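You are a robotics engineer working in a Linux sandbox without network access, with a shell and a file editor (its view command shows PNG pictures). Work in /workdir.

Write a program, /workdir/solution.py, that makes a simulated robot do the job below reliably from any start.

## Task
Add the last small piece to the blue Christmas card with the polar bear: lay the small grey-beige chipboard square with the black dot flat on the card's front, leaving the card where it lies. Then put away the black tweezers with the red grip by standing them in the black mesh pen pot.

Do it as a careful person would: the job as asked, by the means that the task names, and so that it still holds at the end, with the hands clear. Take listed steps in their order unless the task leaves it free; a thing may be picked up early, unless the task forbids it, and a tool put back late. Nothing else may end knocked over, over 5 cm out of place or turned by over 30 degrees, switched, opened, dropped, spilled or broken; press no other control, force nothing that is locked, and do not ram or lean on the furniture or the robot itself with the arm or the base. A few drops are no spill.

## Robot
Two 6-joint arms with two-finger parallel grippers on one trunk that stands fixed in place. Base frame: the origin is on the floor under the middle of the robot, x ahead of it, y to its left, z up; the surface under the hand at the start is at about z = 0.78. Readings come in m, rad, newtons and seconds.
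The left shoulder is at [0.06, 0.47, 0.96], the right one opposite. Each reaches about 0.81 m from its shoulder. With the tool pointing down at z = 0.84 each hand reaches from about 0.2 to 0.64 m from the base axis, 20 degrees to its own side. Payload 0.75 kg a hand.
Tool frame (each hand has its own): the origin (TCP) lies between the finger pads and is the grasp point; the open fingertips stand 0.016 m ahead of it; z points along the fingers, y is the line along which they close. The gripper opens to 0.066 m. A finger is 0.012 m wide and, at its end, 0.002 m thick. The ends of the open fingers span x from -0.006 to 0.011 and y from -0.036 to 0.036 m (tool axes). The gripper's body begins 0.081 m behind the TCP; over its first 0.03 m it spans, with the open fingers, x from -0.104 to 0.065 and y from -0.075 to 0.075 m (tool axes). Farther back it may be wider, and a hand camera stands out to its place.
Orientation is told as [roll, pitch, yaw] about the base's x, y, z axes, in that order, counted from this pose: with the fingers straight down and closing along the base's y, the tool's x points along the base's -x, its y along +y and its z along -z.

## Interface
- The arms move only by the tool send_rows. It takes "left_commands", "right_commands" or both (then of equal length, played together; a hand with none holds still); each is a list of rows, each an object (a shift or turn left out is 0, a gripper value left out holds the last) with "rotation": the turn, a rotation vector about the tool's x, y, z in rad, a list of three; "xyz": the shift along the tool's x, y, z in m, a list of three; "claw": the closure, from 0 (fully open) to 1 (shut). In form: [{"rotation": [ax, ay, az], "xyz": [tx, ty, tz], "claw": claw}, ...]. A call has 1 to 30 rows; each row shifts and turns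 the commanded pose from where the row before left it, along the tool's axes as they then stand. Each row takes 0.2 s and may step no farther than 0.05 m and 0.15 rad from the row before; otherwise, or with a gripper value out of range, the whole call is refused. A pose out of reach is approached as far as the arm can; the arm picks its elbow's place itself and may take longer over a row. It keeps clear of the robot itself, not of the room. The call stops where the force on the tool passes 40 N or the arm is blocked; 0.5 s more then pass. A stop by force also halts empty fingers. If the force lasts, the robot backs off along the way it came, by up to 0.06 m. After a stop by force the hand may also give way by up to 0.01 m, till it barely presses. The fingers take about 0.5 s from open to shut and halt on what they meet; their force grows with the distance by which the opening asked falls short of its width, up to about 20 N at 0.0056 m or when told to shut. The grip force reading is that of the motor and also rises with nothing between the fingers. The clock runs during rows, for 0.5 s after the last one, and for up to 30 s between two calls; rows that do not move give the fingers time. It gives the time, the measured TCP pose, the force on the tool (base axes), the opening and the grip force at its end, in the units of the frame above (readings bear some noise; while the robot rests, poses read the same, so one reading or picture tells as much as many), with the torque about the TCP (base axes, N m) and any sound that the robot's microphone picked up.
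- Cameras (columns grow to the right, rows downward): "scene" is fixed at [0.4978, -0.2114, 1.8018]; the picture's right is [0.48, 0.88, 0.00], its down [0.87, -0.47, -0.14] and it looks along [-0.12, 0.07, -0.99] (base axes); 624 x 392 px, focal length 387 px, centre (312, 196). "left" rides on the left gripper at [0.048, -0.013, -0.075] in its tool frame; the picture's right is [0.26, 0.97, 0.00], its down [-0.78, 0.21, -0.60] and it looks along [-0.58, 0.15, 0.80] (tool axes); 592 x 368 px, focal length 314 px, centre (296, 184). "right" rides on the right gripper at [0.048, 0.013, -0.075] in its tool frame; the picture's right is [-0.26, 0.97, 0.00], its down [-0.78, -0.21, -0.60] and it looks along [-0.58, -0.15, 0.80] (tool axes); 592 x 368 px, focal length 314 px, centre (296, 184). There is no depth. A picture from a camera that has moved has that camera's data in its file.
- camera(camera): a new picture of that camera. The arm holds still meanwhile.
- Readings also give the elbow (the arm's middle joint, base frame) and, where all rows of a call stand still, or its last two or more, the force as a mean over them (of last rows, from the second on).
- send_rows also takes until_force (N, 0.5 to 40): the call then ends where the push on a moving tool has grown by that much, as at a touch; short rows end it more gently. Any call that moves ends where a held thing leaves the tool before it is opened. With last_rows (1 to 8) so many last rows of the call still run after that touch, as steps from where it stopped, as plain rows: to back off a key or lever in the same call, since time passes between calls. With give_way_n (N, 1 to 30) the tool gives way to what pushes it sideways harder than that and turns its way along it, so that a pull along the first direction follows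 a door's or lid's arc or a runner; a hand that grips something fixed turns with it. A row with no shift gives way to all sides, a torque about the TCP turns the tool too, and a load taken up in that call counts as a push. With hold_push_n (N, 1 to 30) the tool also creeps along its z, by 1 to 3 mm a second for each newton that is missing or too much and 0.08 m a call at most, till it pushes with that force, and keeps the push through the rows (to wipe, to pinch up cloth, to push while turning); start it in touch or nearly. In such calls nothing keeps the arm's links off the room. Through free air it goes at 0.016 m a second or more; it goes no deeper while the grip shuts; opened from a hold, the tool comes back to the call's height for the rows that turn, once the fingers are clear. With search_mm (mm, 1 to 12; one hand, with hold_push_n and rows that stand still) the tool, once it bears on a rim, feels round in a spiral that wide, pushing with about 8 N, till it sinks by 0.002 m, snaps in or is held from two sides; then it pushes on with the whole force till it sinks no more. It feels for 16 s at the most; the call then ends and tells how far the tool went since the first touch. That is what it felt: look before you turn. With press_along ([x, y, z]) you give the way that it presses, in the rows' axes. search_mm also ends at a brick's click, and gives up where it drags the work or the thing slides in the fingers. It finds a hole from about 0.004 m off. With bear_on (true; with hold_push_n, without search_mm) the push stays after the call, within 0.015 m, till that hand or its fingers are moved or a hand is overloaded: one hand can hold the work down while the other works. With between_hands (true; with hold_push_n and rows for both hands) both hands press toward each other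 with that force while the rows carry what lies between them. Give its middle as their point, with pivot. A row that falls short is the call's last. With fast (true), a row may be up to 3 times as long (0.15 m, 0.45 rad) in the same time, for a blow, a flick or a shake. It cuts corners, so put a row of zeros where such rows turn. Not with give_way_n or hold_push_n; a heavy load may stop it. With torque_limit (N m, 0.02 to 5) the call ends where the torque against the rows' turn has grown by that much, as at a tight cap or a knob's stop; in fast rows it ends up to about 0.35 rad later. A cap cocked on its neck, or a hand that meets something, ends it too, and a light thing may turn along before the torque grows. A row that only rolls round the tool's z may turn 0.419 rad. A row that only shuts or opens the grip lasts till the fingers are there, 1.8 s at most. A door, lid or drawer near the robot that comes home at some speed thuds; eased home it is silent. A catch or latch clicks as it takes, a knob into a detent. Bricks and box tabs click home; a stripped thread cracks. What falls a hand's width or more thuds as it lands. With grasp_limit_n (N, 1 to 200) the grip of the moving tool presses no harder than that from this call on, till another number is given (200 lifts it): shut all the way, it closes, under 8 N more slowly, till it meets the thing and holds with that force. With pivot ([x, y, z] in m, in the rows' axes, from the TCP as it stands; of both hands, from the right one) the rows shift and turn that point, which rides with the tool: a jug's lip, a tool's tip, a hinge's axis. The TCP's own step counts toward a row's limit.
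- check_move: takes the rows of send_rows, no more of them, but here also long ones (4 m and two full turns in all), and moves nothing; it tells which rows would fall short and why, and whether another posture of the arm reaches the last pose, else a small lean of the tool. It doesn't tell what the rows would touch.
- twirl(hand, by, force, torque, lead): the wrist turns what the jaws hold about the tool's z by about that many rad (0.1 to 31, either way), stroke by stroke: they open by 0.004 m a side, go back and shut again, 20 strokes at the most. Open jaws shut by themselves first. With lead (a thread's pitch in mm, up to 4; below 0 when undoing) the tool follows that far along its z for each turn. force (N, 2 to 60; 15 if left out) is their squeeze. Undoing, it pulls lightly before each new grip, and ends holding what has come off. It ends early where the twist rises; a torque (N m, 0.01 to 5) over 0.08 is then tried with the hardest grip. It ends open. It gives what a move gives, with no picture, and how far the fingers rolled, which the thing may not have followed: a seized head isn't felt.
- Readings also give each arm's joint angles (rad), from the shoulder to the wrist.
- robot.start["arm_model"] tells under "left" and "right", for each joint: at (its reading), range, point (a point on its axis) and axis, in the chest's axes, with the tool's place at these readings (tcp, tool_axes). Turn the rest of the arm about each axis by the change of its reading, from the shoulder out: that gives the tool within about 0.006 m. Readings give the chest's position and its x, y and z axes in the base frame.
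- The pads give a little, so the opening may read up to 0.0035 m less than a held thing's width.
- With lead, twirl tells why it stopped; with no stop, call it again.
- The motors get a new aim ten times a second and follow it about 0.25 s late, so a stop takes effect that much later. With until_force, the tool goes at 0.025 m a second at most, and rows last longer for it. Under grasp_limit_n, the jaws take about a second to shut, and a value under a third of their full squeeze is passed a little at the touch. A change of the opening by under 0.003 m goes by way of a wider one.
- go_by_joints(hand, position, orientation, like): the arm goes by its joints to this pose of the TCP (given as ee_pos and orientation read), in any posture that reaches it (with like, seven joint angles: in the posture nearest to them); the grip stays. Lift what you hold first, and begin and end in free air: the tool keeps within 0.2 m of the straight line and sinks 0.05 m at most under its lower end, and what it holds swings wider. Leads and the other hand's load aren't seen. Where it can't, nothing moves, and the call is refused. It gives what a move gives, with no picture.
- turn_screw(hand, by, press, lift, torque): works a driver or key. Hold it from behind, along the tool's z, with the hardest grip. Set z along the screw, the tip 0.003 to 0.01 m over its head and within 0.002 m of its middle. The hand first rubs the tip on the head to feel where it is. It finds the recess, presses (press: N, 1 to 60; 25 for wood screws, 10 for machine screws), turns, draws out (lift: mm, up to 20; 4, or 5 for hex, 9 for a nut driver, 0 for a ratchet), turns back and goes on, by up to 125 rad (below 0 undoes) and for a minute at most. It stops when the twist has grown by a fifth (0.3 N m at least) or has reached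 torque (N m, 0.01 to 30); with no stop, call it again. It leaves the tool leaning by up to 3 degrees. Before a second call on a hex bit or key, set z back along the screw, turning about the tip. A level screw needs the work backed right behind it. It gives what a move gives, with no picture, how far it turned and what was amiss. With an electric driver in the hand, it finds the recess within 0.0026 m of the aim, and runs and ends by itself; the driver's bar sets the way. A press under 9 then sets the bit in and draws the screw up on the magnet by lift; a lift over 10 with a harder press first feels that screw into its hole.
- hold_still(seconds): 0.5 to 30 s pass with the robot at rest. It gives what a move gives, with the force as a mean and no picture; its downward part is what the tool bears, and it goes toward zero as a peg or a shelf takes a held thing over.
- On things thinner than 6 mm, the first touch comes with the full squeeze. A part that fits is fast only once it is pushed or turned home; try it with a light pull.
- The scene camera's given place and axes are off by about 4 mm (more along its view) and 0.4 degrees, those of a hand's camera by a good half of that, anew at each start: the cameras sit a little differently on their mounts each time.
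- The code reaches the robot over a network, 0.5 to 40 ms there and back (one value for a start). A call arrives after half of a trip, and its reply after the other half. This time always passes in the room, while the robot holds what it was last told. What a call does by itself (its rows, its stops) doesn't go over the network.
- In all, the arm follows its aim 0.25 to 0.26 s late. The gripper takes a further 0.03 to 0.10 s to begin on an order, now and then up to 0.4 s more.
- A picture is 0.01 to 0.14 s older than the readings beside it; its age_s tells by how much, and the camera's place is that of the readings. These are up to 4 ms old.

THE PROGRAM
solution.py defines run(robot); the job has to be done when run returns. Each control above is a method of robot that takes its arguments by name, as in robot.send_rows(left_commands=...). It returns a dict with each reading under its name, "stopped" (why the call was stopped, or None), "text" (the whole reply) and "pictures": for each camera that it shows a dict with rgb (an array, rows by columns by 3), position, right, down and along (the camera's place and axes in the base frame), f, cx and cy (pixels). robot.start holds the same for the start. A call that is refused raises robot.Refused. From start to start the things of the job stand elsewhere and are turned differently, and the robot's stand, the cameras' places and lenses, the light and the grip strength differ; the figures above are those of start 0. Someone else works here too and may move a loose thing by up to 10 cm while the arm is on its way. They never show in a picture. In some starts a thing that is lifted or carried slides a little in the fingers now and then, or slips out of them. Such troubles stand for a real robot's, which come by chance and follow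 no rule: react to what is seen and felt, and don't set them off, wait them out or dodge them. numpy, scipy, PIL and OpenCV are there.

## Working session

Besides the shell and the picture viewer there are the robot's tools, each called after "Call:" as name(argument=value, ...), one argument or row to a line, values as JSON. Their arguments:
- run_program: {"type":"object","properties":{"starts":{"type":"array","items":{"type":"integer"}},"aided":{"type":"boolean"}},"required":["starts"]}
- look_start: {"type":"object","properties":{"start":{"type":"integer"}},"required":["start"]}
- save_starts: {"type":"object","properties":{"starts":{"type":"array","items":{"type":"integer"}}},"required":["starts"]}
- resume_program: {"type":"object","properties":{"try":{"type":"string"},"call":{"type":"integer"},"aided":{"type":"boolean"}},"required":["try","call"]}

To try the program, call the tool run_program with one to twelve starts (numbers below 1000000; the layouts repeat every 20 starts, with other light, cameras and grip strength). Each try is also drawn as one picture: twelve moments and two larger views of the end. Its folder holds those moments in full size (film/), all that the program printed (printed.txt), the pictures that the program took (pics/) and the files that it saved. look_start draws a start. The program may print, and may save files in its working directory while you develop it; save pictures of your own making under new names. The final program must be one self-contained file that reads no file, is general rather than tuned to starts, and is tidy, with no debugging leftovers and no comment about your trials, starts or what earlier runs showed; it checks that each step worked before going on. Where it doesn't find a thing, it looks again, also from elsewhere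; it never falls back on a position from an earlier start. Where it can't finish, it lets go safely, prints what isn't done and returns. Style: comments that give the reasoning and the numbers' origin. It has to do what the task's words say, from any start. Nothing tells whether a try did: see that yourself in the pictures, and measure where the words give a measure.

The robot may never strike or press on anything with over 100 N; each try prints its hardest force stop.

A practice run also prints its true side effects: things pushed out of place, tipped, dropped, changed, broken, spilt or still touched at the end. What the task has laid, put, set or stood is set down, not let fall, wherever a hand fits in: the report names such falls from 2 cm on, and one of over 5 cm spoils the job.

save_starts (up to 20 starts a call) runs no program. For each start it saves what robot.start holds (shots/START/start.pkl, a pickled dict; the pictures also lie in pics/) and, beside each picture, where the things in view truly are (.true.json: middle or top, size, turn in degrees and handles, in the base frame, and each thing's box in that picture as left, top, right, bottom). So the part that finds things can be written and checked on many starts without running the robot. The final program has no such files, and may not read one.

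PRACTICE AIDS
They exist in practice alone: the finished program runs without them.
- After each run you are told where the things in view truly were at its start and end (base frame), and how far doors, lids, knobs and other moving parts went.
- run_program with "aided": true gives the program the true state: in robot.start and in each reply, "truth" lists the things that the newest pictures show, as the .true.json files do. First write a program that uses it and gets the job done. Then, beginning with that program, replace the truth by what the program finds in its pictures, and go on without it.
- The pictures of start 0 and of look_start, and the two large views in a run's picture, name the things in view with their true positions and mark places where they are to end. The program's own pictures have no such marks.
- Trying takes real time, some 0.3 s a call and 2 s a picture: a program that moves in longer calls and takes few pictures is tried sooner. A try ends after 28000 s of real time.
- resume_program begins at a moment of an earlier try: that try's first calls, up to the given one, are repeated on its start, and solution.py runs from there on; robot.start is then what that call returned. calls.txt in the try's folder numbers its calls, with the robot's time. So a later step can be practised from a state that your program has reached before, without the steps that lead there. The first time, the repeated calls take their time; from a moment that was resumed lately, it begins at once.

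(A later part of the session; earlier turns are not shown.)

```bash
cd /workdir && cat src/d_job.py
```

```text
# ---------------------------------------------------------------- choosing poses

# How a thing is taken: with what opening, how far above the surface, with what squeezes one after
# the other (N), and the widths that tell that it is held. The views are where the hand looks from,
# from the grasp pose in tool axes: far enough apart to level it by.
Grasp = namedtuple("Grasp", "name finder opening height forces widths views")
# 7 mm to spare on each side of the board, and a squeeze light enough not to buckle it.
SQUARE = Grasp("the square", find_square, 0.05, 0.0, [10], (0.029, 0.04),
               np.array([[0.03, 0, -0.10], [0, 0, -0.055]]))
# The tweezers lie among other things: the fingers open only 5 mm wider a side than the handle,
# pass over bits of paper as they shut, slowly at first, and keep farther back while wide open.
TWEEZERS = Grasp("the tweezers", find_tweezers, 0.025, 0.0007, [4, 8], (0.004, 0.02),
                 np.array([[0.04, 0, -0.13], [0.025, 0, -0.075]]))

CARRY_HEIGHT = 0.018                    # of the square: over the card's bow, yet hardly a fall
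HALFWAY = UP * 0.032                    # from the tweezers' stand to where the fingertips are over the rim
OVER_POT = UP * (POT_HEIGHT + 0.015)    # and to where the points clear the rim by 25 mm
SIDE_TURNS = np.arange(0, 360, 90) * DEG
ALL_TURNS = np.arange(0, 360, 15) * DEG


def touching(place, axes, opening=0.0):
    """The TCP's position when the fingertips stand on a level surface, either side of this place."""
    corners = np.array([TIP_NEAR, TIP_FAR]) @ axes.T
    # An upright finger stands on its whole end, a leaning one on its lower corner.
    weights = np.exp(-corners[:, 2] / 0.003)
    # The finger's outer side stands out 2 mm beyond its inner face, and is as much wider.
    lowest = corners[:, 2].min() - abs(axes[2, 1]) * opening / 2 - 0.002 * np.abs(axes[2, :2]).sum()
    return place - np.r_[weights @ corners[:, :2] / weights.sum(), lowest]


def backed_off(position, axes):
    """The place back along the fingers from which the hand is clear of everything on the table."""
    return position + axes[:, 2] * max(0.0, SAFE_Z - position[2]) / axes[2, 2]


def hand_points(position, axes, opening):
    """Points on the fingers' edges and on the front of the gripper's body, whose size is given."""
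    body = np.mgrid[-0.104:0.065:8j, -0.075:0.075:7j, -0.081:-0.081:1j].reshape(3, -1).T
    back = np.linspace(0, 0.1, 26)[:, None]
    # The fingers' far side, which the camera cannot see, is taken to flare like the near one.
    edges = np.vstack([TIP_NEAR + back * EDGE_NEAR, TIP_FAR + back * [EDGE_FAR[0], *EDGE_NEAR[1:]]])
    return position + np.vstack([body] + [on_finger(edges, side, opening) for side in (-1, 1)]) @ axes.T


def clearance(points, pot):
    """The gap between the pot's wall and the nearest of these points."""
    if pot is None:
        return np.inf
    gaps = [abs(level_distance(points, pot.place) - POT_RADIUS), points[:, 2] - pot.place[2] - POT_HEIGHT]
    return np.hypot(*np.maximum(gaps, 0)).min()


def strain(arm, position, axes, offsets, pot=None):
    """The cost of a pose: it grows as the elbow straightens and the wrist rolls.

    It is infinite if the pose, or one at these offsets from it, is out of reach or near the pot.
    The last 2 cm of reach (the elbow under 0.72) and the last 7 degrees of the wrist's bend cost
    much, since the errors of the readings may use them up.
    """
    for offset in np.vstack([heading(arm.bearing(position)) * 0.004, offsets]):
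        if (not arm.reaches(position + offset, axes)
                or clearance(hand_points(position + offset, axes, FULL_OPENING), pot) < 0.01):
            return np.inf
    joints = arm.joints_for(position, axes)
    stretch = np.maximum([0.9, 0.72] - joints[ELBOW], 0) @ [0.6, 2.0]
    cramp = 8 * max(7 * DEG - np.abs(arm.model.limits[WRIST] - joints[WRIST]).min(), 0)
    return stretch + cramp + 0.15 * abs(joints[3]) + 0.1 * joints[5] ** 2


def easiest_yaw(arm, thing, pitch, turns, pot):
    """The cost and the hand's yaw for holding the square here, out of these turns from its sides."""
    def cost(turn):
        axes = hand_axes(thing.yaw + turn, pitch)
        position = touching(thing.place, axes)
        # A stretched arm cannot carry the square on a level.
        stretched = arm.joints_for(position, axes)[ELBOW] < STRETCHED + 0.06
        askew = abs(wrapped(turn, 90 * DEG))
        return askew + 0.6 * stretched + strain(arm, position, axes, axes @ SQUARE.views[0], pot)
    return min((cost(turn), thing.yaw + turn) for turn in turns)


def even_turns(scene, square):
    """The turns from the square's sides at which both fingertips come down on the same surface.

    If only one of them stood on the card, the other would pass over the 2 mm thick board.
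    """
    # A fingertip is 12 mm wide, and comes down within 3 mm of its aim.
    tip = np.mgrid[-0.008:0.008:7j, -0.003:0.004:4j, 0:1].reshape(3, -1).T + [0, SQUARE.opening / 2, 0]
    bare = is_wood(scene.at(on_thing(square, tip @ rotation(-SIDE_TURNS[:, None] * UP)))).mean(1)
    uneven = np.abs(bare - np.roll(bare, 2))
    return SIDE_TURNS[uneven < uneven.min() + 0.15]


def plan_square(arms, square, turns, goal, pot):
    """The arm, yaw and pitch for taking the square so that it can be laid at the goal; or None.

    The hand may lean to reach farther, by the same angle at both ends so that the square stays flat.
    """
    best, plan = np.inf, None
    for pitch, arm in product(np.array([0, 10, 20, 28, 35]) * DEG, arms):
        cost, yaw = easiest_yaw(arm, square, pitch, turns, pot)
        if pitch + cost < best:
            cost += pitch + easiest_yaw(arm, goal, pitch, ALL_TURNS, pot)[0]
            if cost < best:
                best, plan = cost, (arm, yaw, pitch)
    return plan


def goal_on(card):
    return Thing(on_thing(card, LAY_PLACE + UP * CARD_TOP), card.yaw)


def handover_place(scene):
    """A patch of bare wood midway between the arms, where one can lay the square for the other."""
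    points, tones = scene.plan(TABLE_Z, 0.004, (0.38, 0.0), 0.14)
    room = cv2.distanceTransform(np.pad(np.uint8(is_wood(tones)), 1), cv2.DIST_L2, 3)[1:-1, 1:-1] * 0.004
    if room.max() < 0.04:
        raise Setback("no arm reaches both the square and the card")
    return Thing(points[peak((room >= 0.04) - np.abs(points[..., 1]))], 0.0)


def plan_tweezers(arms, ways, pot):
    """The arm, the way round and the hand's axes for taking the tweezers; rather the first way.

    The more the fingers lean along the tweezers, the less the hand has to swing to stand them
    up; at 45 degrees its camera is only 15 mm over the table. To reach far and to keep off what
    lies beyond, the hand also rolls and yaws outward. The roll is small, or the outer finger
    would pass over the 9 mm high handle; the yaw just turns the tweezers as the grip shuts.
    """
    options = []
    angles = np.array(list(product(range(42, 9, -8), range(-16, 17, 4), range(-44, 45, 4)))) * DEG
    for arm, way, (pitch, roll, skew) in product(arms, ways, angles):
        outward = np.sin(arm.bearing(way.place) - way.yaw)
        cost = 10 * (skew - 5 * DEG * outward) ** 2 + 15 * (roll - 10 * DEG * outward) ** 2 - 2 * pitch
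        cost += (way is not ways[0]) + 5 * level_distance(pot.place, arm.shoulder)
        options.append((cost, arm, way, (way.yaw + skew, pitch, roll)))
    best, plan = np.inf, None
    for cost, arm, way, turns in sorted(options, key=lambda option: option[0]):
        if cost >= best:
            break
        axes = hand_axes(*turns)
        cost += strain(arm, touching(way.place, axes), axes, TWEEZERS.views @ axes.T, pot)
        if cost < best:
            best, plan = cost, (arm, way, axes)
    if plan is None:
        raise Setback("no hand can get at the tweezers")
    return plan


def vantage(axes):
    """From the tweezers' stand to just beyond the pot, where the fingers hide little of it."""
    return OVER_POT + 0.05 * heading(hand_yaw(axes))


def plan_standing(arm, ends, pot):
    """The hand's axes, and its offset from the pot's foot, for standing the tweezers in the pot.

    Their two ends are given in tool axes. They lean away from the hand, toward the side of the rim
    that they will rest on. The flaring fingers go as deep as they fit with 4 mm to spare, about
    3 cm, which brings the points to 1 cm from the pot's floor.
    """
    tail, points = ends
    along = (points - tail) / np.linalg.norm(points - tail)
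    axes = Rotation.align_vectors(hand_axes(0.0, 22 * DEG).T[[2, 1]], [along, [0, 1, 0]], [1000, 1])[0]
    axes = axes.as_matrix()
    # The tweezers' back, which faces the rim, is 4 mm from their middle line.
    back = np.linspace(tail, points, 25) @ axes.T - [0.004, 0, 0]
    parts = pot.place + np.vstack([hand_points(0, axes, 0.021), back])
    spots = np.mgrid[-0.02:0.021:0.001, 0:1, 0.005:0.042:0.002].reshape(3, -1).T + UP * POT_FLOOR
    inside = max(spots - axes @ points,
                 key=lambda offset: min(clearance(parts + offset, pot), 0.004) - 0.02 * offset[2])

    # The hand passes within 7 cm round the pot; 1 cm more allows for an error in the pot's place.
    farthest = OVER_POT + 0.01 * UP + 0.08 * heading(arm.bearing(pot.place))

    def cost(turn):
        # The hand rather stays on the side of the pot that it comes from.
        detour = abs(wrapped(hand_yaw(turn @ axes) - direction(arm.pose[0] - pot.place)))
        return 0.3 * detour + strain(arm, pot.place + turn @ inside, turn @ axes, farthest)

    turn = min(rotation(ALL_TURNS[:, None] * UP), key=cost)
    if cost(turn) == np.inf:
        raise Setback("the pot is out of reach")
    return turn @ axes, turn @ inside


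# ---------------------------------------------------------------- taking hold

def found_again(grasp, view, thing, within):
    seen = grasp.finder(view, thing)
    if seen is None or level_distance(seen.place, thing.place) > within:
        raise Setback(f"the hand does not see {grasp.name} at the same place as before")
    return seen


def close_in(arm, grasp, thing, axes):
    """Come up to a thing, and level the hand by two views on the way. Gives the thing's place then."""
    far, near = grasp.views @ axes.T
    arm.move(backed_off(touching(thing.place, axes) + far, axes), axes, within=0.02)
    arm.move(touching(thing.place, axes, grasp.opening) + far, axes)
    first = arm.look()
    # In these slanting views a tilt of 6 degrees shifts a thing by 4 cm.
    thing = found_again(grasp, first, thing, 0.06)
    arm.move(touching(thing.place, axes, grasp.opening) + near, axes)
    second = arm.look()
    second = arm.level(first, second, (thing.place, found_again(grasp, second, thing, 0.02).place))
    return found_again(grasp, second, thing, 0.06)


def straddle(arm, grasp, thing, axes):
    """Stand the fingertips on the surface either side of a thing. Gives the thing's place then."""
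    def stand():
        return touching(thing.place + along * heading(hand_yaw(axes)), axes, opening)

    def in_place(lengthwise, crosswise):
        miss = (arm.pose[0] - stand()) @ rotation(UP * hand_yaw(axes))
        return abs(miss[0]) < lengthwise and abs(miss[1]) < crosswise

    # Set askew, a fingertip (2 cm long at the thing's top) needs more room.
    opening = grasp.opening + 0.02 * abs(np.tan(wrapped(hand_yaw(axes) - thing.yaw, 90 * DEG)))
    # Both the board's sides and the tweezers' pad reach 14 mm or more beyond their middle.
    along, other_spots = 0.0, [0.009, 0.014]
    arm.set_opening(opening)
    for _ in range(4):
        for _ in range(3):
            arm.move(stand() + UP * 0.013, axes, speed=0.08, within=0.002)
            thing = found_again(grasp, arm.look(), thing, 0.022)
            if in_place(0.003, 0.0015):
                break
        early = arm.touch_down(stand(), axes, 0.003)
        if early > 0.004 and other_spots:
            # The pictures give the height to 3 mm, so a finger has met something that lies alongside.
            # The opening narrows by the least step that the gripper takes without widening first.
            along, opening = other_spots.pop(0), opening - 0.0031
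            arm.set_opening(opening)
            continue
        # The touch tells the hand's height better than the pictures did, and so the thing's place.
        arm.rise -= early
        with suppress(Setback):     # the fingers may hide it by now
            thing = found_again(grasp, arm.look(), thing, 0.022)
        if in_place(0.0065, 0.0035):
            break
    return thing


def check_held(arm, grasp):
    if not grasp.widths[0] < arm.opening < grasp.widths[1]:
        raise Setback(f"the fingers are {arm.opening * 1000:.0f} mm apart and do not hold {grasp.name}")


# ---------------------------------------------------------------- the job

ATTEMPTS = 8    # at each step: enough for several slips and a moved thing


def square_has_left(scene):
    """Whether the square shows so far from the card's middle that it may hang over an edge."""
    square, card = find_square(scene), find_card(scene)
    return bool(square and card and level_distance(square.place, card.place) > min(CARD_HALF - SQUARE_HALF))


class Job:
    """The two steps, with what they share: the arms, the fixed camera and the pot's last place."""

    def __init__(self, robot):
        self.robot = robot
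        self.arms = [Arm(robot, "left"), Arm(robot, "right")]
        self.wood = wood_tone(robot.start["pictures"]["scene"])
        self.pot = None
        self.taken_from = {}    # for an arm that has gripped something: its read pose there

    # ---- finding

    def scene(self):
        return View(self.robot.camera(camera="scene")["pictures"]["scene"], self.wood)

    def find(self, finder, name, scene):
        """Find a thing in the fixed camera's picture, or else look round with each hand."""
        thing = finder(scene) or finder(self.scene())
        for arm in self.arms:
            for inward in (20 * DEG, 55 * DEG):
                if thing is None:
                    yaw = -inward * np.sign(arm.shoulder[1])
                    arm.move(arm.shoulder + heading(yaw) * 0.36 + UP * 0.05, hand_axes(yaw), within=0.02)
                    thing = finder(arm.look())
            self.park(arm)
        if thing is None:
            raise Setback(f"no camera shows {name}")
        return thing

    # ---- handling

    def park(self, arm):
        """Draw the hand back along its fingers and rest it where it hides none of the work."""
        position, axes = arm.pose
        rest = arm.shoulder + [0.19, 0.05 * np.sign(arm.shoulder[1]), 0.14]
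        if position[2] < SAFE_Z - 0.01:
            arm.move(backed_off(position, axes), axes, within=0.02)
        arm.forget_level()
        if np.linalg.norm(position - rest) > 0.03:
            arm.move(rest, hand_axes(0.0), within=0.02)

    def take(self, arm, grasp, thing, axes_for):
        """Grip a thing that the fixed camera has found. Gives where it lies between the fingers."""
        thing = close_in(arm, grasp, thing, axes_for(thing))
        axes = axes_for(thing)
        thing = straddle(arm, grasp, thing, axes)
        arm.lift_off(grasp.height)
        self.taken_from[arm] = arm.read_pose
        for force in grasp.forces:
            arm.grip(force)
        check_held(arm, grasp)
        return Thing(thing.place, hand_yaw(axes))

    def carry(self, arm, position, axes, speed=0.12):
        """Take what the hand holds straight to a pose, or over the pot if that is in the way."""
        start, start_axes = arm.pose
        turn = rotation_vector(axes @ start_axes.T)
        way = [(start + (position - start) * share, rotation(turn * share) @ start_axes)
               for share in np.linspace(0, 1, 25)]
        if min(clearance(hand_points(*pose, arm.opening), self.pot) for pose in way) < 0.01:
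            for point, point_axes in (way[0], way[-1]):
                arm.move(backed_off(point, point_axes), point_axes, speed, within=0.02)
        arm.move(position, axes, speed)

    def set_down(self, arm, position, axes):
        """Feel for the surface, ease off so that the opening fingers drag nothing, and let go."""
        arm.move(position + UP * 0.007, axes, speed=0.05)
        arm.touch_down(position, axes, 0.0025)
        arm.shift(UP * 0.001, speed=0.02)
        arm.set_opening(arm.opening + 0.009)
        del self.taken_from[arm]
        arm.shift(UP * 0.015, speed=0.05)

    def clear_hands(self):
        """Put back whatever a hand still holds, and park both arms with open fingers."""
        for arm in self.arms:
            if arm in self.taken_from and arm.grip(*SQUARE.forces) > TWEEZERS.widths[0]:
                position, axes = self.taken_from[arm]
                arm.forget_level()
                if self.pot and level_distance(arm.pose[0], self.pot.place) < POT_RADIUS:
                    arm.move(np.r_[arm.pose[0][:2], SAFE_Z + 0.05], arm.pose[1], within=0.02)
                if arm.pose[0][2] > position[2] + 2 * CARRY_HEIGHT:
                    arm.move(backed_off(position, axes), axes, within=0.02)
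                self.carry(arm, position + UP * CARRY_HEIGHT, axes)
                self.set_down(arm, position, axes)
            self.taken_from.pop(arm, None)
            if arm.opening < 0.016:
                # Nearly shut fingers may have a thing hooked between them: straight up frees it.
                arm.set_opening(0.02)
                arm.shift(UP * 0.003, speed=0.03)
                arm.set_opening(0.032)
                arm.shift(UP * 0.025, speed=0.03)
            self.park(arm)
            if arm.opening < 0.06:
                arm.set_opening(FULL_OPENING)

    # ---- the two steps

    def place_square(self):
        """Take the square by two edges, lay it on the card beside the bow, and see that it lies there."""
        scene = self.scene()
        square = self.find(find_square, SQUARE.name, scene)
        card = self.find(find_card, "the card", scene)
        self.pot = find_pot(scene)
        turns = even_turns(scene, square)
        plan = plan_square(self.arms, square, turns, goal_on(card), self.pot)
        goal = goal_on(card) if plan else handover_place(scene)
        arm, yaw, pitch = plan or plan_square(self.arms, square, turns, goal, self.pot) or (None,) * 3
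        if arm is None:
            raise Setback("the square is out of reach")
        self.take(arm, SQUARE, square, lambda seen: hand_axes(yaw + wrapped(seen.yaw - yaw, 90 * DEG), pitch))
        arm.shift(UP * (CARRY_HEIGHT + CARD_TOP), speed=0.05)
        for _ in range(4):
            check_held(arm, SQUARE)
            axes = hand_axes(easiest_yaw(arm, goal, pitch, ALL_TURNS, self.pot)[1], pitch)
            self.carry(arm, touching(goal.place, axes) + UP * CARRY_HEIGHT, axes)
            if plan is None:
                self.set_down(arm, touching(goal.place, axes), axes)
                raise Setback("the square has to change hands")
            seen = find_card(arm.look(), card)
            if seen is None:
                raise Setback("the card is no longer under the hand")
            card, before, goal = seen, goal, goal_on(seen)
            # If the card has been moved, the hand looks again from over its new place.
            if level_distance(goal.place, before.place) < 0.015:
                break
        else:
            raise Setback("the card shows at another place each time")
        check_held(arm, SQUARE)
        self.set_down(arm, touching(goal.place, axes), axes)
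        arm.set_opening(FULL_OPENING)
        arm.move(touching(goal.place, axes) + axes @ SQUARE.views[0], axes)
        view = arm.look()
        square, card = find_square(view), find_card(view, card)
        # Within 15 mm of its place, the square is wholly on the card however it is turned.
        if not (square and card and level_distance(square.place, goal_on(card).place) < 0.015):
            raise Setback("the square does not lie at its place on the card")

    def draw_out(self, arm, yaw):
        """Lift the tweezers, which lay at this yaw, out from between the things on either side.

        Swinging the hand upright about its wrist takes them back along their own line and tips
        them up. The wrist rises by the 9 cm that their points would sink in that swing.
        """
        arm.shift(UP * CARRY_HEIGHT, speed=0.08, within=0.02)
        check_held(arm, TWEEZERS)
        position, axes = arm.pose
        swing = rotation(heading(yaw + np.pi / 2) * 42 * DEG)
        wrist = arm.wrist + UP * 0.09 - heading(arm.bearing(arm.wrist)) * 0.003
        swung = wrist + swing @ (position - arm.wrist)
        # The gripper's body stands out 0.13 m from the TCP, and must not swing low by the pot.
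        has_room = level_distance([position, swung], self.pot.place).min() > 0.18
        if has_room and arm.reaches(swung, swing @ axes):
            arm.move(swung, swing @ axes, speed=0.12, within=0.02)
        else:
            arm.move(backed_off(position, axes), axes, speed=0.12, within=0.02)
        arm.forget_level()

    def enter_pot(self, arm, ends):
        """Sight the pot from beside it, dip the tweezers in halfway, and sight it again from there.

        Gives the plan for standing them in it where it is now.
        """
        for from_high in (False, True) * 3:
            axes, inside = plan_standing(arm, ends, self.pot)
            if from_high:
                # From here the picture takes in the 10 cm by which the pot may have been moved.
                yaw = arm.bearing(self.pot.place)
                arm.move(self.pot.place + 0.27 * UP - 0.04 * heading(yaw), hand_axes(yaw), within=0.015)
            else:
                # The hand has its full height before the tweezers come within 3 cm of the pot.
                above = self.pot.place + inside + OVER_POT
                via = above + 0.07 * heading(direction(arm.pose[0] - above))
                arm.move(self.pot.place + inside + vantage(axes), axes, within=0.015, via=via)
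            seen = find_rim(arm.look(), self.pot, 0.12)
            if seen is None:
                continue
            if level_distance(seen.place, self.pot.place) > 0.02:
                axes, inside = plan_standing(arm, ends, seen)
            self.pot = seen
            check_held(arm, TWEEZERS)
            # They go in 8 mm farther from the rim than they will stand, so that there is room all round.
            entry = self.pot.place + inside + 0.008 * heading(hand_yaw(axes))
            arm.move(entry + HALFWAY, axes, speed=0.12, within=0.01, via=entry + OVER_POT)
            seen = find_rim(arm.look(), self.pot, 0.03)
            if seen:
                self.pot = seen
                return axes, inside
            arm.move(entry + OVER_POT, axes, within=0.015)
        raise Setback("the hand does not see the pot")

    def leave_in_pot(self, arm, axes, inside):
        """Lower the tweezers onto the pot's floor, let go of them, and see that they stay there."""
        del self.taken_from[arm]
        low = self.pot.place + inside
        arm.move(low, axes, speed=0.07, within=0.012)
        arm.set_opening(arm.opening + 0.007)
        arm.move(low + OVER_POT, axes, speed=0.06, within=0.02)
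        arm.set_opening(FULL_OPENING)
        # Edge on, the pad hardly shows; then the hand looks again from the side nearer its shoulder.
        for aside in (0.0, 0.05 * np.sign((arm.shoulder - low) @ axes[:, 1])):
            arm.move(low + vantage(axes) + aside * axes[:, 1], axes, within=0.02)
            view = arm.look()
            if shows_in_pot(view, find_rim(view, self.pot, 0.03) or self.pot):
                return
        raise Setback("the hand does not see the tweezers in the pot")

    def stow_tweezers(self):
        """Take the tweezers by their pad, swing them upright and stand them in the pot."""
        scene = self.scene()
        self.pot = self.find(find_pot, "the pot", scene)
        if shows_in_pot(scene, self.pot):
            return
        if square_has_left(scene):
            self.place_square()
            raise Setback("the square had left its place and is laid anew")
        tweezers = self.find(find_tweezers, TWEEZERS.name, scene)
        turned = Thing(on_thing(tweezers, [2 * PAD[0], 0, 0]), tweezers.yaw + np.pi)
        arm, tweezers, _ = plan_tweezers(self.arms, [tweezers, turned], self.pot)
        held = self.take(arm, TWEEZERS, tweezers, lambda seen: plan_tweezers([arm], [seen], self.pot)[2])
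        position, axes = arm.pose
        ends = (on_thing(held, ENDS) - position) @ axes
        self.draw_out(arm, tweezers.yaw)
        self.leave_in_pot(arm, *self.enter_pot(arm, ends))

    def attempt(self, step):
        """Try a step until it works, each time from a new look at the table. Tells whether it did."""
        for _ in range(ATTEMPTS):
            try:
                step()
                return True
            except (Setback, self.robot.Refused) as why:
                print("Setback:", why)
            finally:
                self.tidy_up()
        return False

    def tidy_up(self):
        """Clear the hands; a slip on the way ends a move, and the clearing then goes on from there."""
        for _ in range(ATTEMPTS):
            with suppress(Setback, self.robot.Refused):
                return self.clear_hands()


def run(robot):
    job = Job(robot)
    job.tidy_up()
    if not job.attempt(job.place_square):
        print("Not done: the square is not on the card, and the tweezers are not put away.")
        return
    if not job.attempt(job.stow_tweezers):
        print("Not done: the tweezers are not seen in the pot.")
    if square_has_left(job.scene()) and not job.attempt(job.place_square):
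        print("Not done: the square has left its place on the card.")
```

```bash
cd /workdir && cat src/z_dev.py src/z_res.py build.sh dev/rv.py dev/endstate.py dev/pics.py
```

```text
# ================================================================ DEV ONLY
import pickle, time as _time, traceback
np.set_printoptions(suppress=True, linewidth=200, precision=4)
LOG = []
import builtins
_TR = []
def print(*a):
    line = " ".join(str(x) for x in a); _TR.append(line)
    if not line.startswith(("#", "  ", "--", "ends", "chipb", "tweez", "pen p")) and line: builtins.print(line[:600] if "Trace" in line else line[:130])
def _truth(r):
    o = []
    for t in r.get("truth", []):
        if t["name"] in ("chipboard square", "tweezers", "pen pot", "card front"):
            k = (tuple(t["centre"]), t.get("yaw"), t.get("tilt"), t.get("now"))
            if _truth.last.get(t["name"]) != k:
                o.append(f"{t['name'][:8]}{list(k[0])} y{k[1]} t{k[2]}" + (f" now{k[3]}" if k[3] else ""))
            _truth.last[t["name"]] = k
    return " ".join(o)
_truth.last = {}
class _Spy:
    def __init__(s, robot):
        s.r = robot; s.start = robot.start; s.Refused = robot.Refused; s.n = 0
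        LOG.append(dict(tag="start", r=robot.start)); s.last = robot.start
    def __getattr__(s, name):
        def call(**kw):
            r = getattr(s.r, name)(**kw); s.n += 1
            if name != "camera": s.last = r
            LOG.append(dict(tag="pic" if name == "camera" else name, r=r, kw=kw, cam=kw.get("camera"), last=s.last, n=s.n))
            return r
        return call
def _wrap(name):
    f = getattr(Arm, name)
    def g(self, *a, **k):
        n0 = self.robot.n; res = "!"
        try:
            res = f(self, *a, **k); return res
        finally:
            p, R = self.pose; o = ""
            if name in ("move", "touch_down"):
                o = f"to {np.round(a[0], 4)} err {((p - a[0]) * 1e3).round(1)} deg {(rotation_vector(R @ a[1].T) / DEG).round(1)} F {self.reply[self.side + '_ft_force']}"
            if name == "level": o = f"twist {(rotation_vector(self.twist) / DEG).round(1)} rise {self.rise * 1e3:.1f}"
            if name == "look":
                LOG[-1].update(twist=self.twist, rise=self.rise, mount=self.mount)
            print(f"#{self.robot.n}({self.robot.n - n0}) t{self.reply['time_s']} {self.side[0]} {name} {o} w{self.opening * 1e3:.1f}/{self.reply[self.side + '_grasp_force']}",
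                  "!" if isinstance(res, str) else "", _truth(LOG[-1]["r"]))
    setattr(Arm, name, g)
for _n in ("move", "touch_down", "grip", "level", "look", "set_opening"): _wrap(_n)
def _wrapf(name):
    f = globals()[name]
    def g(*a, **k):
        r = f(*a, **k)
        print("   ", name, None if r is None else f"{(r.place * 1e3).round(1)} y{r.yaw / DEG:.1f}" if isinstance(r, Thing) else r)
        return r
    globals()[name] = g
for _n in ("find_square", "find_card", "find_pot", "find_rim", "find_tweezers", "shows_in_pot"): _wrapf(_n)
SQUARE = SQUARE._replace(finder=find_square); TWEEZERS = TWEEZERS._replace(finder=find_tweezers)
def trace(arm, tag):
    print("--", tag); arm.look()
_run = run
def run(robot):
    print(_truth(robot.start))
    spy = _Spy(robot)
    try: _run(spy); spy.camera(camera="scene"); print("# end", _truth(LOG[-1]["r"]))
    except Exception: print("Trace", traceback.format_exc()[-550:])
    finally: pickle.dump(LOG, open("log.pkl", "wb")); open("trace.txt", "w").write("\n".join(_TR) + "\n")
def _run(robot):
    now = robot.start
    LOG[0]["r"] = robot.start = pickle.load(open("/workdir/runs/RUNDIR/log.pkl", "rb"))[0]["r"]
    job = Job(robot)
    for arm in job.arms:
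        arm.reply = now; arm.command = arm.joints + arm.model.lag(arm.joints)[0]; arm.adrift = True
    job.attempt(job.stow_tweezers)
    job.tidy_up()
#!/bin/bash
# ./build.sh dev  -> with tracing;  ./build.sh -> final
cd /workdir; cat src/a_head.py src/b_see.py src/c_arm.py src/d_job.py > solution.py
[ "$1" = dev ] && cat src/z_dev.py >> solution.py
python3 -c "import solution"; wc -l solution.py
# helper: exec the sources; hv(run,start,n) = the view that the program had at call n
import sys,glob,pickle,re
exec(''.join(open(f'/workdir/src/{f}').read() for f in('a_head.py','b_see.py','c_arm.py','d_job.py')))
np.set_printoptions(suppress=True,linewidth=200,precision=3)
class _R:
    def camera(s,camera): return s.r
_L={}
def hv(run,start,n):
    k=f'/workdir/runs/{run:03d}_start{start}/log.pkl'
    if k not in _L: _L.clear();_L[k]=(pickle.load(open(k,'rb')),{})
    L,arms=_L[k];e=[e for e in L if e['tag']=='pic' and e['n']>=n][0]
    if e['cam']=='scene': return View(e['r']['pictures']['scene'],wood_tone(L[0]['r']['pictures']['scene']))
    if e['cam'] not in arms: r=_R();r.start=L[0]['r'];arms[e['cam']]=Arm(r,e['cam'])
    a=arms[e['cam']];a.reply=e['last'];a.twist,a.rise,a.mount,a.mount_quality=e['twist'],e['rise'],e['mount'],1;a.robot.r=e['r'];return a.look()
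def scenes(run,start):
    hv(run,start,0);return [e['n'] for e in list(_L.values())[0][0] if e.get('cam')=='scene']
import sys,glob,pickle,numpy as np
for d in sorted(sum((glob.glob(f'/workdir/runs/{r}_*') for r in sys.argv[1:]),[])):
    L=pickle.load(open(d+'/log.pkl','rb')); last={}; first={}
    for e in L:
        for t in e['r'].get('truth',[]):
            last[t['name']]=t; first.setdefault(t['name'],t)
    c=last['card front']; s=last['chipboard square']; t=last['tweezers']; p=last['pen pot']
    x=np.array(c['centre'])-c['pivot']; x[2]=0; ax=np.array(c['axis']); x-=ax*(x@ax); x/=np.linalg.norm(x); y=np.cross([0,0,1],x)
    o=np.array(s['centre'])-c['centre']
    print(d[-12:],'sq local',np.round([o@x*1e3,o@y*1e3]),'z',s['centre'][2],'tilt',s['tilt'],'| card moved',np.round(np.linalg.norm(np.subtract(c['centre'],first['card front']['centre']))*1e3),'| tw foot/top',t.get('foot_top_z'),'pot moved',np.round(np.linalg.norm(np.subtract(p['centre'],first['pen pot']['centre']))*1e3))
# pics.py cols scale crop(x0,y0,x1,y1 or -) run:start:n,n,n ...
import sys;sys.path.insert(0,'/workdir/dev')
from geo import *
cols,scale=int(sys.argv[1]),float(sys.argv[2]);crop=None if sys.argv[3]=='-' else [int(x) for x in sys.argv[3].split(',')]
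ims=[];lab=[]
for a in sys.argv[4:]:
    run,start,ns=a.split(':');L=load(int(run),start)
    for n in ns.split(','):
        e=[e for e in L if e['tag']=='pic' and e['n']>=int(n)][0]
        im=np.ascontiguousarray(e['r']['pictures'][e['cam']]['rgb'][...,::-1])
        if crop: im=im[crop[1]:crop[3],crop[0]:crop[2]]
        im=(255*(im/255.)**0.7).astype('uint8')
        ims.append(im);lab.append(f"s{start} #{e['n']}")
mont(ims,cols,'/tmp/a.png',scale,lab)
```

```bash
cd /workdir && cut -c1-230 runs/038_start148/trace.txt | sed -n 1,150p
```

```text
chipboar[0.402, 0.107, 0.781] y41.0 t0 tweezers[0.688, -0.189, 0.791] y-99.0 t2 pen pot[0.449, -0.304, 0.829] y-33.0 t0 card fro[0.401, -0.133, 0.782] yNone tNone
#1(1) t6.5 l move to [0.2499 0.5199 1.1   ] err [-1.5  1.9 -1. ] deg [-0.5  0.  -0.1] F [-7.4, -3.8, -9.2] w65.9/0.1  
#2(1) t10.5 r move to [ 0.2499 -0.5201  1.1   ] err [-1.  -0.6 -0.3] deg [ 0.  -0.1  0.1] F [1.8, 1.7, -8.5] w65.9/0.2  
    find_square [408.8 113.2 780. ] y41.1
    find_card [ 408. -128.  780.] y140.0
    find_pot [ 458. -298.  780.] y0.0
#4(1) t18.7 r move to [0.3103 0.0273 0.93  ] err [ 0.5  0.5 -0.2] deg [ 0.1 -0.1 -0.6] F [-6.7, -15.3, 0.5] w65.9/0.0  
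#5(1) t20.2 r move to [0.345  0.0576 0.8642] err [-0.7  1.8 -0.1] deg [ 0.3  0.1 -0.2] F [-7.5, -16.7, 2.3] w65.9/0.0  
#6(1) t20.2 r look  w65.9/0.0  
    find_square [402.3  91.6 780. ] y37.7
#7(1) t21.9 r move to [0.3765 0.0692 0.8446] err [-1.1 -0.6 -0.5] deg [-0.   0.2  0. ] F [-10.1, -19.2, 1.7] w65.9/0.1  
#8(1) t21.9 r look  w65.9/0.1  
    find_square [403.4  94.4 780. ] y38.3
#8(0) t21.9 r level twist [ 0.8 -0.9  2.4] rise -0.1 w65.9/0.1  
    find_square [404.1  97.  780. ] y40.6
#9(1) t24.4 r set_opening  w49.9/0.1  
#10(1) t27.0 r move to [0.4021 0.0953 0.8125] err [ 0.   0.5 -0.6] deg [-0.  -0.1  0. ] F [-13.0, -23.0, 2.5] w49.9/0.1  
#11(1) t27.0 r look  w49.9/0.1  
    find_square [403.8  97.6 780. ] y40.3
#15(4) t32.5 r touch_down to [0.4018 0.0959 0.7995] err [ 1.6  1.1 -4.1] deg [ 0.4 -0.3 -0.2] F [-8.2, -19.6, 1.2] w50.2/0.1  
#16(1) t32.5 r look  w50.2/0.1  
    find_square [409.4 100.1 780. ] y40.7
#17(1) t34.7 r set_opening  w35.2/9.5  chipboar[0.401, 0.109, 0.781] y40.0 t0
#18(1) t35.6 r set_opening  w35.2/10.5  
#18(2) t35.6 r grip  w35.2/10.5  
#20(2) t38.3 r move to [0.403  0.0977 0.8228] err [ 0.   0.3 -0.9] deg [0.  0.1 0.1] F [4.9, 10.3, -6.6] w35.2/10.3  chipboar[0.401, 0.109, 0.803] y40.0 t0
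#21(1) t41.2 r move to [ 0.4096 -0.1437  0.8225] err [ -3.  134.7   1. ] deg [ 2.8  7.3 45.8] F [-5.9, -11.6, 1.5] w22.4/0.0 ! chipboar[0.404, 0.008, 0.781] y12.0 t0
Setback: stopped in row 12 (right hand): the held thing left the tool; the commanded pose is now the measured one
#22(1) t42.2 r set_opening  w0.0/7.7  
#23(1) t43.1 r set_opening  w0.0/7.8  
#23(2) t43.1 r grip  w0.0/7.8  
#24(1) t44.7 r set_opening  w19.8/0.1  
#26(2) t47.1 r move to [ 0.407  -0.0068  0.8275] err [ 0.3  0.3 -0.6] deg [ 0.2 -0.1 -0.4] F [-1.3, -1.8, 4.8] w19.8/0.1  
#27(1) t48.2 r set_opening  w32.0/0.0  
#28(1) t50.2 r move to [ 0.4074 -0.007   0.8516] err [1.1 1.5 2.1] deg [ 0.5 -0.4 -0.2] F [4.6, 6.2, -8.2] w32.0/0.0  
#29(1) t51.7 r move to [ 0.368  -0.0115  0.93  ] err [-2.   0.5 -0.3] deg [ 0.3 -0.   0.2] F [9.7, 16.0, -3.4] w32.0/0.1  
#30(1) t57.5 r move to [ 0.2499 -0.5201  1.1   ] err [-2.4  1.  -4.8] deg [0.9 0.3 0.7] F [-6.8, 3.8, -10.0] w32.0/0.1  
#31(1) t59.4 r set_opening  w65.9/0.2  
    find_square [411.5  14.1 780. ] y10.1
    find_card [ 408. -128.  780.] y140.0
    find_pot [ 458. -298.  780.] y0.0
#33(1) t67.9 r move to [0.334  0.0002 0.93  ] err [1.7 1.7 0.6] deg [ 0.2 -0.7  0.3] F [-7.8, -19.0, -1.8] w65.9/0.1  
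#35(2) t70.3 r move to [0.351  0.0033 0.8826] err [-0.7 -0.2  0.3] deg [-0.5  0.   0.4] F [3.4, 8.8, 0.2] w65.9/0.1  
#36(1) t70.3 r look  w65.9/0.1  
    find_square [403.4  -3.2 780. ] y9.1
#37(1) t71.9 r move to [ 0.3858 -0.0064  0.8505] err [-0.2  1.  -0.3] deg [ 0.1 -0.  -0.1] F [-8.4, -13.4, 2.5] w65.9/0.1  
#38(1) t71.9 r look  w65.9/0.1  
    find_square [819.6 202.5 780. ] y108.5
Setback: the hand does not see the square at the same place as before
#39(1) t73.7 r move to [ 0.3569 -0.0106  0.93  ] err [-0.  -1.2 -2.1] deg [-0.4  0.3 -0.1] F [0.2, -1.7, -9.3] w65.9/0.1  
#40(1) t79.0 r move to [ 0.2499 -0.5201  1.1   ] err [-1.9  0.5 -4.7] deg [0.3 0.  0. ] F [-7.2, 3.5, -10.0] w65.9/0.0  
    find_square [411.4  14.  780. ] y10.4
    find_card [ 408. -128.  780.] y140.0
    find_pot [ 458. -298.  780.] y0.0
#42(1) t87.7 r move to [ 0.334  -0.0003  0.93  ] err [ 0.5  0.2 -0.6] deg [ 0.  -0.1 -0.2] F [-8.2, -18.4, -1.1] w65.9/0.0  
#43(1) t89.0 r move to [0.3509 0.0029 0.8826] err [-2.5  0.5 -2.5] deg [-0.1  0.2  0.1] F [-0.3, 0.4, 5.0] w65.9/0.0  
#44(1) t89.0 r look  w65.9/0.0  
    find_square [403.2  -3.5 780. ] y9.1
#45(1) t90.5 r move to [ 0.3855 -0.0067  0.8505] err [ 1.   0.5 -1.1] deg [-0.1 -0.   0. ] F [-10.1, -17.2, 2.4] w65.9/0.1  
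#46(1) t90.5 r look  w65.9/0.1  
    find_square [404.7  -1.2 780. ] y9.2
#46(0) t90.5 r level twist [ 1.  -1.3  2.1] rise -0.5 w65.9/0.1  
    find_square [406.1   0.8 780. ] y10.9
#47(1) t93.2 r set_opening  w49.6/0.1  
#48(1) t95.1 r move to [0.407  0.0009 0.8119] err [-0.3 -0.6 -0.6] deg [-0.2  0.1  0. ] F [-12.6, -20.0, 2.2] w49.6/0.1  
#49(1) t95.1 r look  w49.6/0.1  
    find_square [406.4   1.2 780. ] y11.3
#52(3) t99.4 r touch_down to [0.4073 0.0013 0.7989] err [ 0.6  1.4 -2.7] deg [ 0.3 -0.1 -0.2] F [0.7, 1.3, 1.0] w49.6/0.1  
#53(1) t99.4 r look  w49.6/0.1  
    find_square [408.5   1.1 780. ] y11.3
#54(1) t101.3 r set_opening  w35.2/9.7  chipboar[0.404, 0.01, 0.781] y11.0 t0
#55(1) t102.2 r set_opening  w35.2/10.1  
#55(2) t102.2 r grip  w35.2/10.1  
#56(1) t103.8 r move to [0.408  0.0026 0.8219] err [-0.3 -1.1 -1.6] deg [-0.3  0.1  0. ] F [-0.5, -0.5, -8.1] w35.2/10.4  chipboar[0.404, 0.008, 0.802] y11.0 t0
#57(1) t106.8 r move to [ 0.4122 -0.1447  0.8219] err [-1.4 75.4  3.6] deg [ -0.7   2.5 -18.2] F [-10.4, -14.1, 1.7] w19.5/0.0 ! chipboar[0.405, -0.057, 0.783] y30.0 t7
Setback: stopped in row 13 (right hand): the held thing left the tool; the commanded pose is now the measured one
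#58(1) t107.8 r set_opening  w0.0/0.2  
#59(1) t108.7 r set_opening  w0.0/0.0  
#59(2) t108.7 r grip  w0.0/0.0  
#60(1) t110.6 r set_opening  w19.8/0.0  
#62(2) t112.9 r move to [ 0.4103 -0.0682  0.8287] err [0.  2.1 0.6] deg [ 0.5 -0.1 -0.1] F [-4.0, -4.2, 3.9] w19.8/0.0  
#63(1) t114.8 r set_opening  w32.0/0.1  
#64(1) t116.8 r move to [ 0.4101 -0.0662  0.8541] err [0.2 0.  0. ] deg [ 0.   0.  -0.1] F [0.2, -0.5, -8.3] w32.0/0.0  
#65(1) t118.3 r move to [ 0.3904 -0.0806  0.93  ] err [ 0.1  0.1 -0.1] deg [ 0.  -0.1  0.2] F [9.7, 10.9, -4.5] w32.0/0.1  
#66(1) t122.8 r move to [ 0.2499 -0.5201  1.1   ] err [-2.3  0.4 -5. ] deg [0.4 0.3 0.2] F [-6.3, 3.2, -10.0] w32.0/0.0  
#67(1) t124.8 r set_opening  w65.9/0.1  
    find_square [413.4 -51.5 780. ] y28.5
    find_card [ 408. -128.  780.] y140.0
    find_pot [ 458. -298.  780.] y0.0
#69(1) t132.4 r move to [ 0.3905 -0.0639  0.93  ] err [-1.1 -0.   0.9] deg [ 0.   0.2 -0.3] F [-14.0, -19.0, -5.0] w65.9/0.1  
#70(1) t133.7 r move to [ 0.3905 -0.0639  0.896 ] err [-0.7  0.4 -1. ] deg [0.  0.2 0.1] F [0.9, 0.3, 5.6] w65.9/0.1  
#71(1) t133.7 r look  w65.9/0.1  
    find_square [404.5 -64.9 780. ] y29.4
#72(1) t135.2 r move to [ 0.4081 -0.063   0.851 ] err [-2.7  2.3  1.4] deg [-0.1 -0.1  0.3] F [-15.5, -16.5, 0.9] w65.9/0.0  
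#73(1) t135.2 r look  w65.9/0.0  
    find_square [406.1 -63.8 780. ] y29.4
#73(0) t135.2 r level twist [ 0.8 -1.8  2.1] rise -0.9 w65.9/0.0  
    find_square [408.2 -62.7 780. ] y31.5
#74(1) t137.9 r set_opening  w50.2/0.1  
#75(1) t139.4 r move to [ 0.4116 -0.0606  0.809 ] err [-0.1  1.3 -0.3] deg [-0.2 -0.3 -0. ] F [-15.5, -16.1, 2.8] w50.2/0.0  
#76(1) t139.4 r look  w50.2/0.0  
    find_square [408.5 -62.3 780. ] y31.4
#78(2) t142.5 r touch_down to [ 0.4119 -0.0602  0.796 ] err [1.  2.  4.7] deg [ 0.2 -0.4  0.1] F [-0.5, -0.1, 4.5] w50.2/0.1  chipboar[0.407, -0.056, 0.783] y30.0 t6 card fro[0.403, -0.131, 0.782] yNone tNone
#79(1) t143.4 r set_opening  w47.4/0.6  chipboar[0.407, -0.055, 0.783] y30.0 t6
#80(1) t144.7 r move to [ 0.4196 -0.0555  0.809 ] err [-0.5 -0.8 -0.5] deg [-0.2  0.1  0.1] F [-17.7, -19.8, 1.4] w47.0/0.0  chipboar[0.407, -0.055, 0.783] y30.0 t7
#81(1) t144.7 r look  w47.0/0.0  
    find_square [409.9 -59.9 780. ] y31.2
#82(1) t146.0 r move to [ 0.421  -0.0531  0.809 ] err [ 0.4 -0.6  0. ] deg [-0.2  0.1  0.1] F [-18.2, -20.1, 0.8] w47.0/0.1  
#83(1) t146.0 r look  w47.0/0.1  
    find_square [409.9 -60.  780. ] y31.1
#85(2) t149.1 r touch_down to [ 0.421  -0.0532  0.796 ] err [2.2 1.8 4.4] deg [ 0.4 -0.3 -0.3] F [0.1, -1.5, 4.2] w47.4/0.6  chipboar[0.408, -0.054, 0.783] y30.0 t6 card fro[0.403, -0.13, 0.782] yNone tNone
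#86(1) t150.0 r set_opening  w44.5/1.1  card fro[0.403, -0.129, 0.782] yNone tNone
#87(1) t152.3 r move to [ 0.4253 -0.0506  0.809 ] err [-0.6  0.8 -1.6] deg [0.  0.1 0.2] F [-17.5, -18.4, 1.1] w44.2/0.1  chipboar[0.408, -0.054, 0.783] y29.0 t7
#88(1) t152.3 r look  w44.2/0.1  
    find_square [410.6 -58.7 780. ] y30.4
#90(2) t155.4 r touch_down to [ 0.426  -0.0493  0.796 ] err [1.3 2.  4.8] deg [ 0.6 -0.3 -0.1] F [-15.6, -18.1, 0.5] w44.2/0.1  chipboar[0.409, -0.053, 0.783] y29.0 t7 card fro[0.403, -0.128, 0.782] yNone tNone
#91(1) t155.4 r look  w44.2/0.1  
    find_square [409.7 -57.9 780. ] y29.9
#92(1) t158.5 r set_opening  w0.0/11.6  chipboar[0.407, -0.05, 0.783] y33.0 t6
#93(1) t159.4 r set_opening  w0.0/11.1  
#93(2) t159.4 r grip  w0.0/11.1  
Setback: the fingers are 0 mm apart and do not hold the square
#94(1) t160.3 r set_opening  w0.0/10.8  
#94(1) t160.3 r grip  w0.0/10.8  
#95(1) t161.9 r set_opening  w19.8/0.1  
#96(1) t163.2 r move to [ 0.4279 -0.0476  0.7995] err [ 0.2 -0.4  0.1] deg [-0.3  0.1 -0.1] F [-2.1, -2.7, -8.6] w19.8/0.0  
#97(1) t164.8 r set_opening  w32.0/0.0  
#98(1) t166.9 r move to [ 0.4283 -0.0485  0.8253] err [ 0.  -0.3 -1.2] deg [-0.1  0.1 -0.1] F [-1.3, -1.6, -8.6] w32.0/0.1  
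#99(1) t168.8 r move to [ 0.4276 -0.0484  0.93  ] err [ 0.3 -1.  -0.1] deg [ 0.1 -0.1  0. ] F [-1.2, -1.6, -8.7] w32.0/0.1  
#101(2) t176.3 r move to [ 0.2499 -0.5201  1.1   ] err [-1.8  0.  -5.7] deg [ 0.6  0.3 -0. ] F [2.2, 0.8, -8.2] w32.0/0.1  
#102(1) t177.8 r set_opening  w65.9/0.0  
    find_square [415.3 -44.2 780. ] y30.9
    find_card [ 410. -122.  780.] y140.0
    find_pot [ 458. -298.  780.] y0.0
#104(1) t184.6 r move to [ 0.3715 -0.0705  0.93  ] err [-0.5 -0.5  2.7] deg [-0.   0.  -0.5] F [-12.0, -15.5, -3.4] w65.9/0.0  
#105(1) t185.9 r move to [ 0.3774 -0.0669  0.891 ] err [-0.5  2.6  1.9] deg [ 0.1 -0.3  0.2] F [1.4, 2.6, 5.8] w65.9/0.1  
#106(1) t185.9 r look  w65.9/0.1  
    find_square [406.8 -58.7 780. ] y31.4
#107(1) t187.4 r move to [ 0.4009 -0.0623  0.8519] err [0.1 0.5 1. ] deg [ 0.1 -0.3  0.2] F [-12.4, -13.4, 2.5] w65.9/0.1  
#108(1) t187.4 r look  w65.9/0.1  
    find_square [408.3 -57.  780. ] y31.6
#108(0) t187.4 r level twist [ 0.9 -1.4  2.2] rise -0.0 w65.9/0.1  
    find_square [410.1 -55.6 780. ] y33.7
#109(1) t190.0 r set_opening  w49.9/0.1  
#110(1) t191.8 r move to [ 0.4123 -0.0541  0.8107] err [ 0.1  0.3 -0.1] deg [0.1 0.  0.2] F [-13.1, -14.6, 3.3] w49.9/0.1  
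#111(1) t191.8 r look  w49.9/0.1  
    find_square [410.4 -55.5 780. ] y33.6
#113(2) t194.8 r touch_down to [ 0.4126 -0.054   0.7977] err [1.7 0.7 3.3] deg [ 0.3 -0.5 -0. ] F [-2.8, -5.1, 2.5] w49.9/0.2  chipboar[0.409, -0.048, 0.783] y33.0 t6 card fro[0.404, -0.126, 0.782] yNone tNone
#114(1) t194.8 r look  w49.9/0.2  
    find_square [410.3 -54.7 780. ] y33.6
```

```bash
cd /workdir && python3 dev/pics.py 3 0.9 - 38:148:38,71,73,76,91,111 && cut -c1-200 runs/038_start148/trace.txt | sed -n 150,330p | grep -v "move to" | head -110
```

```text
    find_square [410.3 -54.7 780. ] y33.6
#115(1) t198.1 r set_opening  w0.0/0.1  chipboar[0.407, -0.042, 0.782] y31.0 t2 card fro[0.404, -0.124, 0.782] yNone tNone
#116(1) t199.1 r set_opening  w0.0/0.0  
#116(2) t199.1 r grip  w0.0/0.0  
Setback: the fingers are 0 mm apart and do not hold the square
#117(1) t200.0 r set_opening  w0.0/0.0  
#117(1) t200.0 r grip  w0.0/0.0  
#118(1) t201.5 r set_opening  w19.8/0.1  
#120(1) t204.4 r set_opening  w32.0/0.1  
#124(1) t214.0 r set_opening  w65.9/0.1  
    find_square [414.8 -35.1 780. ] y33.0
    find_card [ 410. -118.  780.] y140.0
    find_pot [ 458. -298.  780.] y0.0
#128(1) t222.8 r look  w65.9/0.0  
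    find_square [406.  -50.7 780. ] y28.8
#130(1) t224.4 r look  w65.9/0.1  
    find_square [407.  -48.9 780. ] y28.7
#130(0) t224.4 r level twist [ 1.5 -1.3  0.7] rise -0.0 w65.9/0.1  
    find_square [408.7 -46.8 780. ] y29.3
#131(1) t226.8 r set_opening  w50.2/0.0  
#133(1) t228.6 r look  w50.2/0.1  
    find_square [409.4 -47.  780. ] y29.1
#135(2) t231.6 r touch_down to [ 0.4117 -0.0457  0.7977] err [1.4 1.8 1.7] deg [ 0.3 -0.2 -0.1] F [0.9, 1.2, 3.4] w50.2/0.2  chipboar[0.408, -0.041, 0.781] y31.0 t2
#136(1) t231.6 r look  w50.2/0.2  
    find_square [408.6 -46.9 780. ] y28.9
#137(1) t235.2 r set_opening  w0.0/15.2  chipboar[0.406, -0.035, 0.781] y29.0 t2 card fro[0.401, -0.117, 0.782] yNone tNone
#138(1) t236.1 r set_opening  w0.0/14.3  
#138(2) t236.1 r grip  w0.0/14.3  
Setback: the fingers are 0 mm apart and do not hold the square
#139(1) t237.0 r set_opening  w0.0/14.8  
#139(1) t237.0 r grip  w0.0/14.8  
#140(1) t238.1 r set_opening  w19.8/0.2  chipboar[0.407, -0.038, 0.781] y29.0 t2 card fro[0.401, -0.118, 0.782] yNone tNone
#142(1) t240.4 r set_opening  w32.0/0.0  
#146(1) t250.7 r set_opening  w65.9/0.1  
    find_square [415.1 -32.7 780. ] y27.1
    find_card [ 408. -112.  780.] y136.0
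    find_pot [ 458. -298.  780.] y0.0
#150(1) t259.1 r look  w65.9/0.0  
    find_square [405.7 -47.9 780. ] y26.1
#152(1) t260.7 r look  w65.9/0.1  
    find_square [407.1 -45.7 780. ] y26.5
#152(0) t260.7 r level twist [ 1.1 -1.4  2.5] rise 0.4 w65.9/0.1  
    find_square [409.1 -43.8 780. ] y29.1
#153(1) t263.1 r set_opening  w50.2/0.0  
#156(1) t266.0 r look  w50.2/0.0  
    find_square [409.5 -43.8 780. ] y29.0
#158(2) t268.8 r touch_down to [ 0.4118 -0.0425  0.7977] err [1.  1.3 2.5] deg [ 0.4 -0.2  0.1] F [1.6, 2.4, 4.3] w49.9/0.1  chipboar[0.408, -0.037, 0.781] y29.0 t2 card fro[0.402, -0.117, 0.782] yNon
#159(1) t268.8 r look  w49.9/0.1  
    find_square [409.  -43.6 780. ] y28.9
#160(1) t272.3 r set_opening  w0.0/2.6  chipboar[0.407, -0.034, 0.782] y27.0 t2 card fro[0.4, -0.112, 0.782] yNone tNone
#161(1) t273.2 r set_opening  w0.0/2.7  
#161(2) t273.2 r grip  w0.0/2.7  
Setback: the fingers are 0 mm apart and do not hold the square
#162(1) t274.2 r set_opening  w0.0/2.5  
#162(1) t274.2 r grip  w0.0/2.5  
#163(1) t275.7 r set_opening  w19.8/0.0  
#165(1) t278.0 r set_opening  w32.0/0.0  
#169(1) t287.7 r set_opening  w65.9/0.0  
    find_square [415.2 -27.6 780. ] y26.2
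    find_card [ 406. -106.  780.] y136.0
    find_pot [ 458. -298.  780.] y0.0
#173(1) t296.8 r look  w65.9/0.1  
    find_square [405.5 -42.9 780. ] y25.5
#175(1) t298.3 r look  w65.9/0.1  
    find_square [407.1 -41.  780. ] y25.5
#175(0) t298.3 r level twist [ 1.  -1.5  2.5] rise 1.0 w65.9/0.1  
    find_square [409.6 -39.2 780. ] y27.8
#176(1) t300.7 r set_opening  w49.9/0.0  
#179(1) t303.6 r look  w49.9/0.1  
    find_square [410.1 -39.5 780. ] y27.8
#181(2) t306.6 r touch_down to [ 0.4124 -0.0382  0.7977] err [2.3 2.1 3.3] deg [ 0.4 -0.7 -0.1] F [-0.1, 0.4, 4.4] w50.2/0.4  chipboar[0.409, -0.031, 0.781] y27.0 t1 card fro[0.402, -0.109, 0.782] yNo
#182(1) t306.6 r look  w50.2/0.4  
    find_square [410.  -37.6 780. ] y27.5
#183(1) t310.1 r set_opening  w0.0/0.1  chipboar[0.408, -0.027, 0.782] y25.0 t2 card fro[0.399, -0.103, 0.782] yNone tNone
#184(1) t311.1 r set_opening  w0.0/0.0  
#184(2) t311.1 r grip  w0.0/0.0  
Setback: the fingers are 0 mm apart and do not hold the square
#185(1) t312.0 r set_opening  w0.0/0.1  
#185(1) t312.0 r grip  w0.0/0.1  
#186(1) t312.9 r set_opening  w19.8/0.0  
#188(1) t315.1 r set_opening  w32.0/0.1  
#192(1) t325.3 r set_opening  w65.9/0.2  
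Not done: the square is not on the card, and the tweezers are not put away.
# end 
```

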